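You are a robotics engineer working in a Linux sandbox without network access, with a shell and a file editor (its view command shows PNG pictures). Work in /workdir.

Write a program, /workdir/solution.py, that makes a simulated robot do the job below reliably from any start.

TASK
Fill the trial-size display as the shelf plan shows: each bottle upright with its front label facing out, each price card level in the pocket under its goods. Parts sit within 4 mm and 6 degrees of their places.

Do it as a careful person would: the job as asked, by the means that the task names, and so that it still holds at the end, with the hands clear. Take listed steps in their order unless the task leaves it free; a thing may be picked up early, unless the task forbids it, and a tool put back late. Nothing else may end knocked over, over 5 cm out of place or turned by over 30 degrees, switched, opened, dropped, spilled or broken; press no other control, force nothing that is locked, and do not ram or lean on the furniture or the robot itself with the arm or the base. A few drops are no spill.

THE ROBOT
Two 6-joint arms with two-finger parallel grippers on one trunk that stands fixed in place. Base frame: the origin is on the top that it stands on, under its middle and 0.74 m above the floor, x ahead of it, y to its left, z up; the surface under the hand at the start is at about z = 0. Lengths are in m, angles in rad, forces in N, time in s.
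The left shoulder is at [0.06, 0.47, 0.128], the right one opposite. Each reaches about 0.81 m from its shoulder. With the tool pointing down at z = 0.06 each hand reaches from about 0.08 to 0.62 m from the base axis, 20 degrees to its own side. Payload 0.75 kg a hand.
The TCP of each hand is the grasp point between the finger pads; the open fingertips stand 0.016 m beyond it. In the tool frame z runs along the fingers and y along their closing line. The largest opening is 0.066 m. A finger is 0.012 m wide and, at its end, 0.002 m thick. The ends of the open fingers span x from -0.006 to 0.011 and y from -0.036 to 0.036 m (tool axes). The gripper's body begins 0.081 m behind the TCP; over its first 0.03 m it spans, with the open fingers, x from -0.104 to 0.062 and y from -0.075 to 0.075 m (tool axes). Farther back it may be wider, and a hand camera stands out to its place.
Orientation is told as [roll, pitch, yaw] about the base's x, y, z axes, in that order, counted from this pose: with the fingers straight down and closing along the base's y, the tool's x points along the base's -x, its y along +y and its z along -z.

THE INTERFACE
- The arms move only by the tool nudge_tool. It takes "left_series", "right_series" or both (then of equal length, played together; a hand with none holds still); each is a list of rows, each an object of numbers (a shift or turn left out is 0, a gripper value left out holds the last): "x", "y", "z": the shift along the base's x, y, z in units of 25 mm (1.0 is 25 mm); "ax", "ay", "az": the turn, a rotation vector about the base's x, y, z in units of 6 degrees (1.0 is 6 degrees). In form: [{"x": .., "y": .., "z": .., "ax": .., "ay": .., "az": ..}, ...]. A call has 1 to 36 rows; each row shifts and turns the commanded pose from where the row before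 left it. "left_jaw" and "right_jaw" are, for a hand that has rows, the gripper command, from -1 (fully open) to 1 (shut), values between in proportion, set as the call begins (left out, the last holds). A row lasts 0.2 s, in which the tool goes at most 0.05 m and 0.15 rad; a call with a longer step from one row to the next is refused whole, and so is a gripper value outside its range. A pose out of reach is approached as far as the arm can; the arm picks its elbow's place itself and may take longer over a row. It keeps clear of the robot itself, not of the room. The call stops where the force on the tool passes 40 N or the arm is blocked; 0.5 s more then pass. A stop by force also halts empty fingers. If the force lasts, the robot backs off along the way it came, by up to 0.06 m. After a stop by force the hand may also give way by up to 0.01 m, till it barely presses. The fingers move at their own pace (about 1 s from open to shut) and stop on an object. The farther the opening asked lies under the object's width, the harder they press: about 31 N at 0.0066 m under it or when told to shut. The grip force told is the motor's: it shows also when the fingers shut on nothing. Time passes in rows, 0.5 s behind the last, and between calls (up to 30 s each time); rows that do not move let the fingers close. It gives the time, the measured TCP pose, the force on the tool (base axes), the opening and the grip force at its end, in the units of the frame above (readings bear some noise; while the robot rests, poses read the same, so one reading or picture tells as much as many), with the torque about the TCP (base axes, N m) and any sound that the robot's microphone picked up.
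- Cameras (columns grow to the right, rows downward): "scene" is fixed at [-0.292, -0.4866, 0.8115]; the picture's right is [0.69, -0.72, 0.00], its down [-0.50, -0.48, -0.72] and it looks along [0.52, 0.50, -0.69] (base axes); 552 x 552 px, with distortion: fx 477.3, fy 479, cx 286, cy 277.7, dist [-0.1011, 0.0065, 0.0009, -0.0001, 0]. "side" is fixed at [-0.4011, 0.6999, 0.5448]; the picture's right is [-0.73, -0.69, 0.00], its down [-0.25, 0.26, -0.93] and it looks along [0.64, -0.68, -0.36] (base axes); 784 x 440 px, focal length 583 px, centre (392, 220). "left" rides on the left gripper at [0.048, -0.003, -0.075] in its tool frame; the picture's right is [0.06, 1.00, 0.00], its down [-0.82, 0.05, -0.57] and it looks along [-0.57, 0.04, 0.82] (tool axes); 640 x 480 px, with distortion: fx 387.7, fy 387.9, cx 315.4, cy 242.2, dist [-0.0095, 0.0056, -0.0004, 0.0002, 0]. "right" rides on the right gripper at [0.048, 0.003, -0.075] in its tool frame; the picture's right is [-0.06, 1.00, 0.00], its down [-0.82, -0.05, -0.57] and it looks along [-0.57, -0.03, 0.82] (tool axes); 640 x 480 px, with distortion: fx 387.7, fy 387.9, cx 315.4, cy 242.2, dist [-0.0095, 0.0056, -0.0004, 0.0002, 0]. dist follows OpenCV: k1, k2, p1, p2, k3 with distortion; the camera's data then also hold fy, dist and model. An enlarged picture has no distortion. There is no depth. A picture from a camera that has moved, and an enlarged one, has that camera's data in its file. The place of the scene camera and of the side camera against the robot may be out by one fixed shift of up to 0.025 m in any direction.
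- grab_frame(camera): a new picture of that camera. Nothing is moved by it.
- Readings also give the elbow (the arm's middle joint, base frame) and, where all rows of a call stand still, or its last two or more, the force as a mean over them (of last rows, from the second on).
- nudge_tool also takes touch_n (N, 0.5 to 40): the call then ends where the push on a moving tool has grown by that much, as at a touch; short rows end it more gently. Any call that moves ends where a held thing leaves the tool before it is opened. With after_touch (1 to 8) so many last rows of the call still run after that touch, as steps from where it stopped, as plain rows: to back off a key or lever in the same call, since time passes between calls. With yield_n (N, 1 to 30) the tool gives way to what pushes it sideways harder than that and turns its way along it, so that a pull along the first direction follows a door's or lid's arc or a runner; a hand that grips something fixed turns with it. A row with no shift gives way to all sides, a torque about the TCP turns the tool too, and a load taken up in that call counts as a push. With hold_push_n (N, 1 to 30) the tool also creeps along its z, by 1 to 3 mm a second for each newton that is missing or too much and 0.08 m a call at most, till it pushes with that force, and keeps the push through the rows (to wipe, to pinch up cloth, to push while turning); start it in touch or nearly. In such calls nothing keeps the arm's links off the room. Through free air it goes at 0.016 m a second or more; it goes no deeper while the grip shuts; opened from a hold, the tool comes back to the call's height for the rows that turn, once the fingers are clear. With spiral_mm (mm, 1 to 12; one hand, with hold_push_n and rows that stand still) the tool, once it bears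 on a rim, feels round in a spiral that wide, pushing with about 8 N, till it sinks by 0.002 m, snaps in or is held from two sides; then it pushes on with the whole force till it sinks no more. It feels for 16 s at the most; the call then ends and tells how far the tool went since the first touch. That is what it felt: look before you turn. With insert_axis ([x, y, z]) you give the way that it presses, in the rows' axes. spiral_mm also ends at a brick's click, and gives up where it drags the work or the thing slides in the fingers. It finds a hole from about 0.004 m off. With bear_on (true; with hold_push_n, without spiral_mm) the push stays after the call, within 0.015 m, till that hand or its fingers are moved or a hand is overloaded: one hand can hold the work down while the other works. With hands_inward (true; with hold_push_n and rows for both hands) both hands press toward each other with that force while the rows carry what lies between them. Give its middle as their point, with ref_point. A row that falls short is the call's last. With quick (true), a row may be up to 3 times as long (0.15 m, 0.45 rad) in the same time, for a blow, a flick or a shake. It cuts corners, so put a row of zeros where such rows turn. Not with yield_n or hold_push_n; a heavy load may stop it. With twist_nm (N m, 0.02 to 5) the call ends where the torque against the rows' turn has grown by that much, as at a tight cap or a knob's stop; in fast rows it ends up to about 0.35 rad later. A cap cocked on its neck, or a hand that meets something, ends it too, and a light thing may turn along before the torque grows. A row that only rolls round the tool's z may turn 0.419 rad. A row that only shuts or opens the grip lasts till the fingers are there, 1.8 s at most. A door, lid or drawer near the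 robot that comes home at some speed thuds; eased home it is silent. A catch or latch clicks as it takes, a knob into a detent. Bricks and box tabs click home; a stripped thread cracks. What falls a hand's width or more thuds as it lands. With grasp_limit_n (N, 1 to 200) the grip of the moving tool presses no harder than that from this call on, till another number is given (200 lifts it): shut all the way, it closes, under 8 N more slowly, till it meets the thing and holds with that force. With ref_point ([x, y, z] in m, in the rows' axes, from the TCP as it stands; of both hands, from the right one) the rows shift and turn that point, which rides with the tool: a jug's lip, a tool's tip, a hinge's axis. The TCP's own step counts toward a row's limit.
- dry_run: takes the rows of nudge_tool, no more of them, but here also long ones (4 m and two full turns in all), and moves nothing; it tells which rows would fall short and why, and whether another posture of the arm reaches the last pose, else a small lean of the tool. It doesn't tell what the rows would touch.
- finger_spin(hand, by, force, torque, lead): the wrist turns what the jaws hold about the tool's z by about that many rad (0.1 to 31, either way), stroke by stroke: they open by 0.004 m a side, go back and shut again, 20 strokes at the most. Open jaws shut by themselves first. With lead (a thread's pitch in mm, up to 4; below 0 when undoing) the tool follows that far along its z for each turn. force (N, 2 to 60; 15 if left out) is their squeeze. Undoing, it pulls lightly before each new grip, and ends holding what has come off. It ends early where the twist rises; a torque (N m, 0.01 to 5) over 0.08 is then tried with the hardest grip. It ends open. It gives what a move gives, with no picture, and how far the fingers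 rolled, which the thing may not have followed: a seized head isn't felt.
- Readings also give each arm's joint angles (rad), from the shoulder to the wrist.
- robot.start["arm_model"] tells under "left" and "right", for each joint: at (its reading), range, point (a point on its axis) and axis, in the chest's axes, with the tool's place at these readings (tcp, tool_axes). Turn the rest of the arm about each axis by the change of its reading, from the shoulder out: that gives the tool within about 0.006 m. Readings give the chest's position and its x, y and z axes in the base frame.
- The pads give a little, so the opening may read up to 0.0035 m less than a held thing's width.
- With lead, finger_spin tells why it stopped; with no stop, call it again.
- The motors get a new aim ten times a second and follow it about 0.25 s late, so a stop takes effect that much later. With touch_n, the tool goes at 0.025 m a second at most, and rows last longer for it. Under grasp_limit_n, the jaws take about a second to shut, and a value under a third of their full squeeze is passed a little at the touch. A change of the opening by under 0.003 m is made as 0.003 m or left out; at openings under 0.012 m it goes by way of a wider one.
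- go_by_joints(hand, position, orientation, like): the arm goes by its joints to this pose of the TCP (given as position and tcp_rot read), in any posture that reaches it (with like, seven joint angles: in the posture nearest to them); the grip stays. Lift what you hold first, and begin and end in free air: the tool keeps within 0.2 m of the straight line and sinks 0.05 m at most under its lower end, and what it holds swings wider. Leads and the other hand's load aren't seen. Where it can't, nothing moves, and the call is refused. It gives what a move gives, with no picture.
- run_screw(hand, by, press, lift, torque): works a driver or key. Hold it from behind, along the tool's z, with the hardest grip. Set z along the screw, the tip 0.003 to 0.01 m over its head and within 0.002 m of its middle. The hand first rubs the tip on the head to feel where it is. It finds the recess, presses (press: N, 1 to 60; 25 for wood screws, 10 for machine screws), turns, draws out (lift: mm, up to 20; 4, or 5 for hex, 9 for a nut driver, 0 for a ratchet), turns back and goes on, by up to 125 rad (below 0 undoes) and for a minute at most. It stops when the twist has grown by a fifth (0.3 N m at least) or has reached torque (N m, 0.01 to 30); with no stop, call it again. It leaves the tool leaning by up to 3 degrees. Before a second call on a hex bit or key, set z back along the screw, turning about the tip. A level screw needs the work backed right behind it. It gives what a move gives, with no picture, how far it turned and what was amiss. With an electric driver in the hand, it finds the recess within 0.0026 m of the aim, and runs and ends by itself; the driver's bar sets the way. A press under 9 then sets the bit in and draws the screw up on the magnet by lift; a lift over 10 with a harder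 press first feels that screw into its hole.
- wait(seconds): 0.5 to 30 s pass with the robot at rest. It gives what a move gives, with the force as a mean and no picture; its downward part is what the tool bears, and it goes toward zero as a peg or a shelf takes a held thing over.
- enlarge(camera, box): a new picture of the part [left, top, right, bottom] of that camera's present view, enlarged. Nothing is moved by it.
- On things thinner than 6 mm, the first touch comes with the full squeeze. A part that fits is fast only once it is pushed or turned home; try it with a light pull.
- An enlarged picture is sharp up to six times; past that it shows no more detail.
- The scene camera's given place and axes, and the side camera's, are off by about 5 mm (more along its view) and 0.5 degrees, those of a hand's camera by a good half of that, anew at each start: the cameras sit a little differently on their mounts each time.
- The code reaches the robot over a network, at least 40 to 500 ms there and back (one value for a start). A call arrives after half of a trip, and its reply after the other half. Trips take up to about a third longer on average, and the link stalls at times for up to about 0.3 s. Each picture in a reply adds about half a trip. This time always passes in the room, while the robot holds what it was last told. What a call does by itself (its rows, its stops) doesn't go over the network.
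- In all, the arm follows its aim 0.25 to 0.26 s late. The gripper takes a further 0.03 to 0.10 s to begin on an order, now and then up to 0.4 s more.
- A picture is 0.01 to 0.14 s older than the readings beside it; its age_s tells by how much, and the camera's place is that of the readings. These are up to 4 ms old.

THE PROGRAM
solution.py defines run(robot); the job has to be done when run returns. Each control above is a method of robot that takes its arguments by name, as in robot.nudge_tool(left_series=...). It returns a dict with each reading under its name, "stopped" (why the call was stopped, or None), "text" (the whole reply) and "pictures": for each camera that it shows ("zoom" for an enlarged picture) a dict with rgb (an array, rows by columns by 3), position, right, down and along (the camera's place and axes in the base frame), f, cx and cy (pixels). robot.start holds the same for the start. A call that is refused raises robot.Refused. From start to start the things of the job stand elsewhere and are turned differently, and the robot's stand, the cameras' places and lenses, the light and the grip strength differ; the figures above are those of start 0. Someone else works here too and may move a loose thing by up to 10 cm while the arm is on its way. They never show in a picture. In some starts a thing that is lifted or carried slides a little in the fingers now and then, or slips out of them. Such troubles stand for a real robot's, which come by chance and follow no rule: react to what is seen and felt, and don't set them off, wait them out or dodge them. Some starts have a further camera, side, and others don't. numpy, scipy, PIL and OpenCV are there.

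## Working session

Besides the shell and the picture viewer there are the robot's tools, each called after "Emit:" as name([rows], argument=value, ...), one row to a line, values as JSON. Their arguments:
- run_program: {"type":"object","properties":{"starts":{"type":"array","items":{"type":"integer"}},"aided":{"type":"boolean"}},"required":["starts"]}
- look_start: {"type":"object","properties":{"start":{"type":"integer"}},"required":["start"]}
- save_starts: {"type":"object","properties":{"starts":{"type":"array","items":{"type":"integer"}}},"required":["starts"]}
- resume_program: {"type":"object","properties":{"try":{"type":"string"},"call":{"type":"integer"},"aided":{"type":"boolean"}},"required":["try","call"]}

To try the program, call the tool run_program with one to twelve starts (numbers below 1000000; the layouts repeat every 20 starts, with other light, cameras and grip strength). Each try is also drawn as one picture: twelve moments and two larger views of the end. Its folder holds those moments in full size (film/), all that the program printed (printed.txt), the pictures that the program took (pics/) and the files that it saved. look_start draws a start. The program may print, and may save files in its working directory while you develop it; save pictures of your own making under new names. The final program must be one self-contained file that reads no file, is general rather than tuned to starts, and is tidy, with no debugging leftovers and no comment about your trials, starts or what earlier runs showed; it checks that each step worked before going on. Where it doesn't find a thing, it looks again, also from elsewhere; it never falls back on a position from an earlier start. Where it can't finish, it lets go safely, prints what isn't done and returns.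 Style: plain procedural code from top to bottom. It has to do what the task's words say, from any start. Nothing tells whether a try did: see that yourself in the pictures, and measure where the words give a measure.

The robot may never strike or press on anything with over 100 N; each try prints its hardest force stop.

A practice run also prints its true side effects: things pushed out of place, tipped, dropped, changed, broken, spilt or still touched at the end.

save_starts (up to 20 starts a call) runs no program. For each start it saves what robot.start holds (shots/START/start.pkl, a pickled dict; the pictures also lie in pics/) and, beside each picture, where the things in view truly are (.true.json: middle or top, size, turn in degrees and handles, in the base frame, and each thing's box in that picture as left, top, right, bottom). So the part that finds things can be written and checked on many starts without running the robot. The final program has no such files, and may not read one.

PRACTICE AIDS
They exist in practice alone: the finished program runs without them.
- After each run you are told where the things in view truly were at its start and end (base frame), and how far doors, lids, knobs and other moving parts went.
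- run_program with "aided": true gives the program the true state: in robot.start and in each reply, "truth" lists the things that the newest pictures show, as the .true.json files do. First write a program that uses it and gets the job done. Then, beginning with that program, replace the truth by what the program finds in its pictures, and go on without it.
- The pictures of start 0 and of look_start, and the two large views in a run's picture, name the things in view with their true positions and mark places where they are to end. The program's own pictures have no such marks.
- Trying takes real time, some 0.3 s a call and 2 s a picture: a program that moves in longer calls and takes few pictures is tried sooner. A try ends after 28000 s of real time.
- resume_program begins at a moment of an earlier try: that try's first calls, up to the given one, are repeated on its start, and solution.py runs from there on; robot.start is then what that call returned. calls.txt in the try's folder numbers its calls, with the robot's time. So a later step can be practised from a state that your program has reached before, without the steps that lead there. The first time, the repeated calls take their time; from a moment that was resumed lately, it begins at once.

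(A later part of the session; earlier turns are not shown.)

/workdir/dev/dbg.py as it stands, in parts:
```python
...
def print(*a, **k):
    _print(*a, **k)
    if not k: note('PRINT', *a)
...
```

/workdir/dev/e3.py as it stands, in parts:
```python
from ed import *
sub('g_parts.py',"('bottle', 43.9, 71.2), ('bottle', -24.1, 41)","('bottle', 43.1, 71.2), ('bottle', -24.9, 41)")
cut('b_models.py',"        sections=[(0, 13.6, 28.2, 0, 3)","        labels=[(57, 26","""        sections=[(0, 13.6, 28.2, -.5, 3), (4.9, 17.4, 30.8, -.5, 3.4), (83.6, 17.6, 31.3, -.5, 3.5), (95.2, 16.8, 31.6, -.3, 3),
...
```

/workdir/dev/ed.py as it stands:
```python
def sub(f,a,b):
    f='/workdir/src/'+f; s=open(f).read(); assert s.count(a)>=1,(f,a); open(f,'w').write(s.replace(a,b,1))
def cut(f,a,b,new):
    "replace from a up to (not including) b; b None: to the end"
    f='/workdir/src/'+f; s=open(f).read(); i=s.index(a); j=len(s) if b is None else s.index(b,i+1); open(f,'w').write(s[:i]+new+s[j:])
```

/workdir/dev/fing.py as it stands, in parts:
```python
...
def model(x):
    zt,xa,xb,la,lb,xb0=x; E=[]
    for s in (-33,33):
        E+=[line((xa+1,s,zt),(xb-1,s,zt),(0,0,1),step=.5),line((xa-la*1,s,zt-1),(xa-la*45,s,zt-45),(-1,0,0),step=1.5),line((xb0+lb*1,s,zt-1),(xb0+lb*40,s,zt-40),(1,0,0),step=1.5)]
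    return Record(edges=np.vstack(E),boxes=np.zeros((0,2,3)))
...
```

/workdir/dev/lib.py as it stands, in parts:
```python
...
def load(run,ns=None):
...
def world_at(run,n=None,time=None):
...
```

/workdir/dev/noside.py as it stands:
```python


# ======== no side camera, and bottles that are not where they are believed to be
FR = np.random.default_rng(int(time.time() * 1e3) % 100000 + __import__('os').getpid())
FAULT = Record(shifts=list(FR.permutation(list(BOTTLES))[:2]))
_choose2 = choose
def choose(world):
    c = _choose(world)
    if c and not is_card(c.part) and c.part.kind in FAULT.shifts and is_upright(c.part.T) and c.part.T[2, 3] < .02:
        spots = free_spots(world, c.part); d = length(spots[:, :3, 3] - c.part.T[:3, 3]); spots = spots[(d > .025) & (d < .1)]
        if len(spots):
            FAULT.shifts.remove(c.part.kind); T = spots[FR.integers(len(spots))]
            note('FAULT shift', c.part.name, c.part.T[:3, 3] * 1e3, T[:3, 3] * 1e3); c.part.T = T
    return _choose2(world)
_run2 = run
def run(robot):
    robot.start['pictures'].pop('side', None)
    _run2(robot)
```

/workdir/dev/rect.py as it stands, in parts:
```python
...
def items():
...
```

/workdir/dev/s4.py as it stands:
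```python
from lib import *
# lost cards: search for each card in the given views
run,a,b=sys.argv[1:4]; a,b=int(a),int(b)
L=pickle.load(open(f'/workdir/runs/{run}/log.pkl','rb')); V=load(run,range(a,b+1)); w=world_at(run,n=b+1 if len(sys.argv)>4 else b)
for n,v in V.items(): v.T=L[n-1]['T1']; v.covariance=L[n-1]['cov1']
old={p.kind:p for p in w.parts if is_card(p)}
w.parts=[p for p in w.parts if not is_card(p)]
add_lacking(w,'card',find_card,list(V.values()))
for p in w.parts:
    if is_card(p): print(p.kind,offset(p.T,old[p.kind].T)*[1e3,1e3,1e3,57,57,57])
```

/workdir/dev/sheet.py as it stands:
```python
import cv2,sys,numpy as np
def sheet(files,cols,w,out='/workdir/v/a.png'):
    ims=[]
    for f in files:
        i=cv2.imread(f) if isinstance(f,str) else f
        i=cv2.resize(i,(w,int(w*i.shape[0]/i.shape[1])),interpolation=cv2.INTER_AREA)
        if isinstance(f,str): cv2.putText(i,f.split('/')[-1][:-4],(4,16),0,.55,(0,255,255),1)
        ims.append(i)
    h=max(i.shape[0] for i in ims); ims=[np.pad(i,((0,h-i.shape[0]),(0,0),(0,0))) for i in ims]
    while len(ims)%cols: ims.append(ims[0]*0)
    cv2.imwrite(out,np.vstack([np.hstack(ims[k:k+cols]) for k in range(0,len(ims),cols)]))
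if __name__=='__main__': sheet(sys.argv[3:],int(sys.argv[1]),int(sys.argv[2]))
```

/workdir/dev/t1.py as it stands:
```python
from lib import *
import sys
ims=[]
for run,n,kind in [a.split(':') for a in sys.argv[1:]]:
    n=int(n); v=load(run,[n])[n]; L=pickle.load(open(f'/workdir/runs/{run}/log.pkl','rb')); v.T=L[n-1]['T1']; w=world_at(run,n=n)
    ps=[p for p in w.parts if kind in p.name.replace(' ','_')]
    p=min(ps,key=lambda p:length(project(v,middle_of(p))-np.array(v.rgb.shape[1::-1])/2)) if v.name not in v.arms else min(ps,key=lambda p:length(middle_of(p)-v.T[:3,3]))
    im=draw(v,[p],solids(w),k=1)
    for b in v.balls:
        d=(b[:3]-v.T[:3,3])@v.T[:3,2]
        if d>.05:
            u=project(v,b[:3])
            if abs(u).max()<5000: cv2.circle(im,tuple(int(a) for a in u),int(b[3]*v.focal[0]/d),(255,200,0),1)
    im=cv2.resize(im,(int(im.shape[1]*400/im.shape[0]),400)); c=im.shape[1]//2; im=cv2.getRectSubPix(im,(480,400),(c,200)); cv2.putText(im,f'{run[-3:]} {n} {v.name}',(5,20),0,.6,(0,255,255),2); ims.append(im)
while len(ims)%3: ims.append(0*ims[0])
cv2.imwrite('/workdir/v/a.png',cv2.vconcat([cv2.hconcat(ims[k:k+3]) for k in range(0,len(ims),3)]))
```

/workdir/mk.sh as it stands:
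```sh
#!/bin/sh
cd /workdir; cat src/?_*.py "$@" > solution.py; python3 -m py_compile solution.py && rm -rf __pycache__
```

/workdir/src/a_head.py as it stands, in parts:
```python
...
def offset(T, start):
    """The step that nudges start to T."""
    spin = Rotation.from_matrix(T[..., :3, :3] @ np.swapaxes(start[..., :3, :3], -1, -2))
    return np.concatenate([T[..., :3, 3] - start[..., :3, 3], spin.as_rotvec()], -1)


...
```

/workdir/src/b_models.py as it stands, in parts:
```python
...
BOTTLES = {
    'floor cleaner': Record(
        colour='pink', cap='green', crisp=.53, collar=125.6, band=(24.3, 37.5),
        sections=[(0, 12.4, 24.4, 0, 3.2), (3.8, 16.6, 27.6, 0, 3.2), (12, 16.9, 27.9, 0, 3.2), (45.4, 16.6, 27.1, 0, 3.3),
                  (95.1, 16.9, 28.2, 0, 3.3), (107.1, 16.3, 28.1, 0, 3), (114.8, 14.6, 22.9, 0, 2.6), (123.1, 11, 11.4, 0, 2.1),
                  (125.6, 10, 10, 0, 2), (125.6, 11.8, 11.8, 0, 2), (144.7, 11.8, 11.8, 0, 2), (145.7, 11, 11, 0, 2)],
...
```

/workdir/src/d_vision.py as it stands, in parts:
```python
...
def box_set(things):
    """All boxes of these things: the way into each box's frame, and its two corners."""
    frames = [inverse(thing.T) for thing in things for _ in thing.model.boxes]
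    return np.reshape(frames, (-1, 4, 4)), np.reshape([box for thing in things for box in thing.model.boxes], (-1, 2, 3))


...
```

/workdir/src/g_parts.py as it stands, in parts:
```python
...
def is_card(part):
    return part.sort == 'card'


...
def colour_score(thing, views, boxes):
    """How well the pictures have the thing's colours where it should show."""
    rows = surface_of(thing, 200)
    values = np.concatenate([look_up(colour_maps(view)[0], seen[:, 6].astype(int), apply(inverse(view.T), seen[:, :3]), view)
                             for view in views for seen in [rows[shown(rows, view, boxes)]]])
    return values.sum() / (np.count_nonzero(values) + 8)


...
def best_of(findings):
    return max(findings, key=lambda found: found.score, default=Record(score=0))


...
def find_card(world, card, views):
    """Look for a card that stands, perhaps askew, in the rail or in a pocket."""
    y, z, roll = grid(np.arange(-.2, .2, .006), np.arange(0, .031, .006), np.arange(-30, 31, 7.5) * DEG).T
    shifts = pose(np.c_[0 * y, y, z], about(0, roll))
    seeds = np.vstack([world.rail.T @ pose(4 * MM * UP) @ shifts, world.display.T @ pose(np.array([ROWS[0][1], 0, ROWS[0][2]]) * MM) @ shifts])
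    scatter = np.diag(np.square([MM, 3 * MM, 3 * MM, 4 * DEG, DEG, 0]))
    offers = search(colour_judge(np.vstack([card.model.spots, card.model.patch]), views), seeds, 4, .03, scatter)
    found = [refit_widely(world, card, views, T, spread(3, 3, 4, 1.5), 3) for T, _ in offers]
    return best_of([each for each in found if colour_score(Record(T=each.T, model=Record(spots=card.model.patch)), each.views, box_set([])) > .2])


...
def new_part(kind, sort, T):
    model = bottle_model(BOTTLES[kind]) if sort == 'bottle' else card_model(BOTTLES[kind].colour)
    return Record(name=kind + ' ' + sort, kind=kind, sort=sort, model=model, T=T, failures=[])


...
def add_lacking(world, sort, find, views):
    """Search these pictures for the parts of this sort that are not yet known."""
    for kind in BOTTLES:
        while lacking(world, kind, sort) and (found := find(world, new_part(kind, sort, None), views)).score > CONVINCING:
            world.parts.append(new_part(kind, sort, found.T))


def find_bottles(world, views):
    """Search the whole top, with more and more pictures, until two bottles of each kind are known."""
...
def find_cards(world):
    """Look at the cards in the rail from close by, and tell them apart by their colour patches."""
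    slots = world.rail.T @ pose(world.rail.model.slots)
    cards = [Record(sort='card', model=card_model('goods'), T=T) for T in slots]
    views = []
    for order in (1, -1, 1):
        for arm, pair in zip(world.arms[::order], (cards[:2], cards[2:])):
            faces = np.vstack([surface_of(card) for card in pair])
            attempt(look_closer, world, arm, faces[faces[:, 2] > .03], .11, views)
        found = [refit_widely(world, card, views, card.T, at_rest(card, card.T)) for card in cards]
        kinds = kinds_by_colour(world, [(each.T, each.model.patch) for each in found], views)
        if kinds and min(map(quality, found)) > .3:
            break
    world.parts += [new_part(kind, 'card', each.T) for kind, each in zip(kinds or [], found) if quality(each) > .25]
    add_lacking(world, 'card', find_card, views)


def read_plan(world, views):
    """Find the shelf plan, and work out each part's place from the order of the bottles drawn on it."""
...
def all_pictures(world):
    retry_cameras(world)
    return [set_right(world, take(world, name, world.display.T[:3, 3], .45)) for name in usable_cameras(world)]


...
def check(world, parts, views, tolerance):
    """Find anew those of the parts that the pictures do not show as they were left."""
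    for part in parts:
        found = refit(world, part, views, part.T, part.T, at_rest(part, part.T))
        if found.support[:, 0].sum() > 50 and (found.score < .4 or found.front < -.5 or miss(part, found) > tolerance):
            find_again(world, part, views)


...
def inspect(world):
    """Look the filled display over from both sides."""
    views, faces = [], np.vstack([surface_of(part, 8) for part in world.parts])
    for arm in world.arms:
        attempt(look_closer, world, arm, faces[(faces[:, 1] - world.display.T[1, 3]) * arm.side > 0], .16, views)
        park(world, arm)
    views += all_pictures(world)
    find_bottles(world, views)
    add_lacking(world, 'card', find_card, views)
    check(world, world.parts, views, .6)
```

```bash
cd /workdir/dev && cat > s5.py <<'E'
from lib import *
run,a,b=sys.argv[1:4]; a,b=int(a),int(b)
L=pickle.load(open(f'/workdir/runs/{run}/log.pkl','rb')); V=load(run,range(a,b+1)); w=world_at(run,n=b+1 if len(sys.argv)>4 else b)
for n,v in V.items(): v.T=L[n-1]['T1']; v.covariance=L[n-1]['cov1']
views=list(V.values()); print([v.name for v in views])
old={p.kind:p for p in w.parts if is_card(p)}
w.parts=[p for p in w.parts if not is_card(p)]
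_rw=refit_widely
def refit_widely(world,card,views,T,*a):
    f=_rw(world,card,views,T,*a); print('   ',(offset(T,old[card.kind].T)*[1e3,1e3,1e3,57,57,57]).round(),(offset(f.T,old[card.kind].T)*[1e3,1e3,1e3,57,57,57]).round(),'%.2f'%f.score,'%.2f'%colour_score(Record(T=f.T, model=Record(spots=card.model.patch)), f.views, box_set([]))); return f
import lib; lib.refit_widely=refit_widely
for k in BOTTLES:
    print(k); f=find_card(w,new_part(k,'card',None),views); print(f.score)
    print('  true patch',[round(colour_score(Record(T=old[k].T, model=Record(spots=old[k].model.patch)), [v], box_set([])),2) for v in views])
E
python3 s5.py 026_start193 9 10 x; python3 s5.py 026_start193 330 335
```

```text
['left', 'right']
floor cleaner
    [ 1. -1. -0. -2.  0.  0.] [ 0. -0. -0. -0.  0. -0.] 0.91 0.67
    [ 79. 230.   8.   0.  -0.   0.] [ 81. 232.  13.   1.  -1.   0.] 0.27 0.41
    [ -4. 237.  30.  45.  -3.   1.] [ -3. 238.  30.  46.  -3.   1.] 0.25 0.33
    [ 76. 232.  13.   6.   0.   0.] [ 77. 232.  15.   3.   0.   1.] 0.25 0.41
0.911710011787199
  true patch [np.float64(0.0), np.float64(0.67)]
toilet cleaner
    [-0. -2.  1. -2.  1. -0.] [ 0. -1. -0. -0.  0. -0.] 0.84 0.59
    [  2. -28.  39.  -0.   0.  -0.] [ -2. -29.  32.  -5.   5.   0.] 0.27 0.23
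    [ 78. -56.  12.  35.   0.  -0.] [ 78. -54.   8.  34.   1.   0.] 0.13 0.65
    [ 78. -66.  31.  24.  -1.  -0.] [ 77. -66.  24.  21.  -3.   1.] 0.16 0.71
0.8418540122389351
  true patch [np.float64(0.0), np.float64(0.59)]
bathroom cleaner
    [-0. -0.  1. -0.  0. -0.] [ 0. -0. -0. -0. -0. -0.] 0.92 0.58
    [  -2. -242.   -4.  -43.    0.    0.] [  -0. -240.   -3.  -44.    3.    1.] 0.23 0.44
    [  -2. -203.    5.  -55.   -0.   -0.] [   3. -199.    5.  -55.   -3.   -3.] 0.27 0.46
    [ -2. 129.   1.  -2.  -0.  -0.] [ -1. 129.   1.  -0.  -2.  -0.] 0.68 0.00
0.9167586926348079
  true patch [np.float64(0.58), np.float64(0.0)]
disinfectant
    [-0. -0. -0. -0.  1.  0.] [ 0. -0.  0. -0. -0. -0.] 0.90 0.64
    [  79. -336.   24.   -5.   -0.    0.] [  79. -336.   27.   -7.    0.    1.] 0.14 0.54
    [  -2. -232.   14.   20.    1.    0.] [  -1. -233.   14.   23.    0.    1.] 0.26 0.51
    [ -1. -50.  13.  21.  -0.   0.] [  0. -49.  13.  24.  -1.   0.] 0.30 0.58
0.9036790507907809
  true patch [np.float64(0.64), np.float64(0.0)]
['left', 'right', 'scene', 'right', 'left', 'side']
floor cleaner
    [ -80. -253.   11.  -35.   -7.   -2.] [ -79. -252.    9.  -33.  -19.   -6.] 0.37 0.00
    [ -79. -236.   15.  -29.   -7.   -2.] [ -80. -237.   13.  -26.  -19.   -5.] 0.31 0.00
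    [-0. -1.  2. -1. -2. -1.] [-1. -0.  0. -0.  3. -1.] 0.64 -0.19
    [ -2. -44.  20.  25.  -4.   0.] [  5. -45.  17.  23. -10.   3.] 0.33 0.18
0
  true patch [np.float64(0.62), np.float64(0.0), np.float64(0.0), np.float64(-0.57), np.float64(-0.14), np.float64(-0.38)]
toilet cleaner
    [-0. -1.  1. -2.  0. -0.] [-1. -0. -0. -0.  2. -1.] 0.68 -0.03
    [-81. -78.   8. -29.  -3.  -3.] [-80. -77.   6. -31. -15.  -5.] 0.34 0.00
    [-80. -55.  -5. -26.  -4.  -2.] [-79. -55.  -6. -24. -11.  -4.] 0.36 0.00
    [ -78. -107.    1.  -43.   -1.   -2.] [ -80. -108.   -0.  -39.  -12.   -8.] 0.31 0.00
0
  true patch [np.float64(0.57), np.float64(0.59), np.float64(0.0), np.float64(-0.53), np.float64(-0.33), np.float64(-0.57)]
bathroom cleaner
    [-80. 218. -13. -44.  -4.  -2.] [-77. 218. -13. -41. -13.  -7.] 0.41 0.00
    [-79. 254.  -7. -46.   2.  -0.] [-79. 253.  -7. -47. -12.  -7.] 0.36 0.00
    [-77. 145. -14. -39.   2.  -0.] [-79. 144. -15. -35. -10.  -6.] 0.44 0.43
    [-78. -44. -14. -21.  -3.  -1.] [-79. -43. -15. -21.  -9.  -3.] 0.27 0.22
0.4411947192864613
  true patch [np.float64(0.0), np.float64(0.58), np.float64(-0.28), np.float64(-0.52), np.float64(-0.36), np.float64(-0.57)]
disinfectant
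    [   5. -158.   36.   -8.   -1.   -0.] [   8. -156.   30.   -8.  -17.   -1.] 0.39 0.32
    [ 2. -6. 14. 43.  2. -1.] [ 7. -5. 14. 44. -8.  6.] 0.31 0.14
    [ 3.  1. -0. -1. -0. -0.] [-1.  0.  0. -0.  2. -0.] 0.69 0.02
    [  4. -44.  11.  25.   3.  -1.] [ 13. -45.  18.  28. -13.   4.] 0.35 0.29
0.3902623417138839
  true patch [np.float64(0.65), np.float64(0.0), np.float64(0.02), np.float64(-0.49), np.float64(0.25), np.float64(-0.41)]
```

```bash
cd /workdir/dev && python3 t1.py 026_start193:330:floor_cleaner_card 026_start193:331:toilet_cleaner_card 026_start193:332:toilet_cleaner_card 026_start193:333:toilet_cleaner_card 026_start193:334:floor_cleaner_card 026_start193:335:floor_cleaner_card
```

```text
(no output)
```

View /workdir/v/a.png

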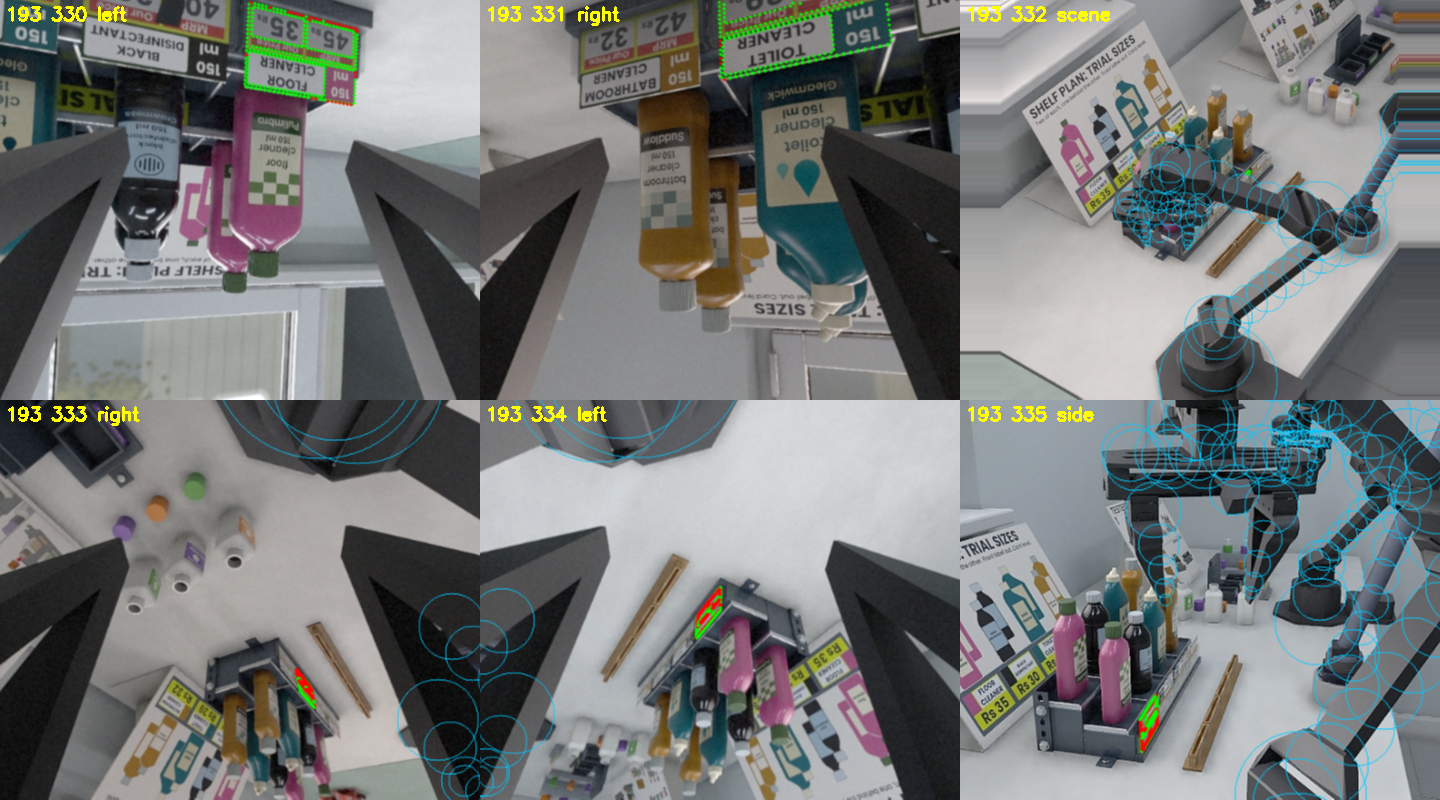

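```bash
cd /workdir/dev && python3 - <<'E'
from ed import *
sub('g_parts.py','''    return best_of([each for each in found if colour_score(Record(T=each.T, model=Record(spots=card.model.patch)), each.views, box_set([])) > .2])
''','''    patch = Record(spots=card.model.patch)
    return best_of([each for each in found
                    if any(colour_score(Record(T=each.T, model=patch), [view], box_set([])) > .3 for view in each.views)])
''')
sub('g_parts.py','''    views += all_pictures(world)
    find_bottles(world, views)
    add_lacking(world, 'card', find_card, views)
''','''    add_lacking(world, 'card', find_card, views)
    views += all_pictures(world)
    find_bottles(world, views)
''')
E
python3 s4.py 026_start193 330 331; python3 s4.py 026_start193 330 335; python3 s4.py 026_start193 9 10 x; cd ..; ./mk.sh dev/dbg.py dev/noside.py
```

```text
floor cleaner [-0.29 -0.26  0.17 -0.22  0.16 -0.35]
toilet cleaner [-0.22 -0.06 -0.3  -0.28  1.01 -0.63]
bathroom cleaner [-0.46  0.34  0.61 -0.08 -0.21 -0.  ]
disinfectant [ 0.56  0.39 -0.13 -0.12 -0.05 -0.39]
floor cleaner [-1.15 -0.03  0.02 -0.44  2.52 -0.67]
toilet cleaner [-0.83 -0.28 -0.17 -0.43  2.45 -0.71]
disinfectant [-0.74  0.32  0.18 -0.16  1.68 -0.36]
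floor cleaner [ 0.4  -0.16 -0.22 -0.18  0.05 -0.24]
toilet cleaner [ 0.47 -0.51 -0.25 -0.18  0.11 -0.23]
bathroom cleaner [ 0.13 -0.07 -0.01 -0.05 -0.08 -0.07]
disinfectant [ 0.02 -0.04  0.05 -0.03 -0.12 -0.03]
```

```bash
cd /workdir/dev && python3 - <<'E'
from ed import *
sub('g_parts.py','''    add_lacking(world, 'card', find_card, views)
    views += all_pictures(world)
    find_bottles(world, views)
    check(world, world.parts, views, .6)''','''    add_lacking(world, 'card', find_card, views)
    check(world, [part for part in world.parts if is_card(part)], views, .6)
    views += all_pictures(world)
    find_bottles(world, views)
    check(world, [part for part in world.parts if not is_card(part)], views, .6)''')
E
cd ..; ./mk.sh dev/dbg.py dev/noside.py; tail -18 src/g_parts.py; rm -rf runs/019_* runs/022_* runs/023_*
```

```text
def watch(world):
    """See that the bottles on the top still stand where they stood."""
    check(world, loose_bottles(world), all_pictures(world), 3)


def inspect(world):
    """Look the filled display over from both sides."""
    views, faces = [], np.vstack([surface_of(part, 8) for part in world.parts])
    for arm in world.arms:
        attempt(look_closer, world, arm, faces[(faces[:, 1] - world.display.T[1, 3]) * arm.side > 0], .16, views)
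        park(world, arm)
    add_lacking(world, 'card', find_card, views)
    check(world, [part for part in world.parts if is_card(part)], views, .6)
    views += all_pictures(world)
    find_bottles(world, views)
    check(world, [part for part in world.parts if not is_card(part)], views, .6)
```

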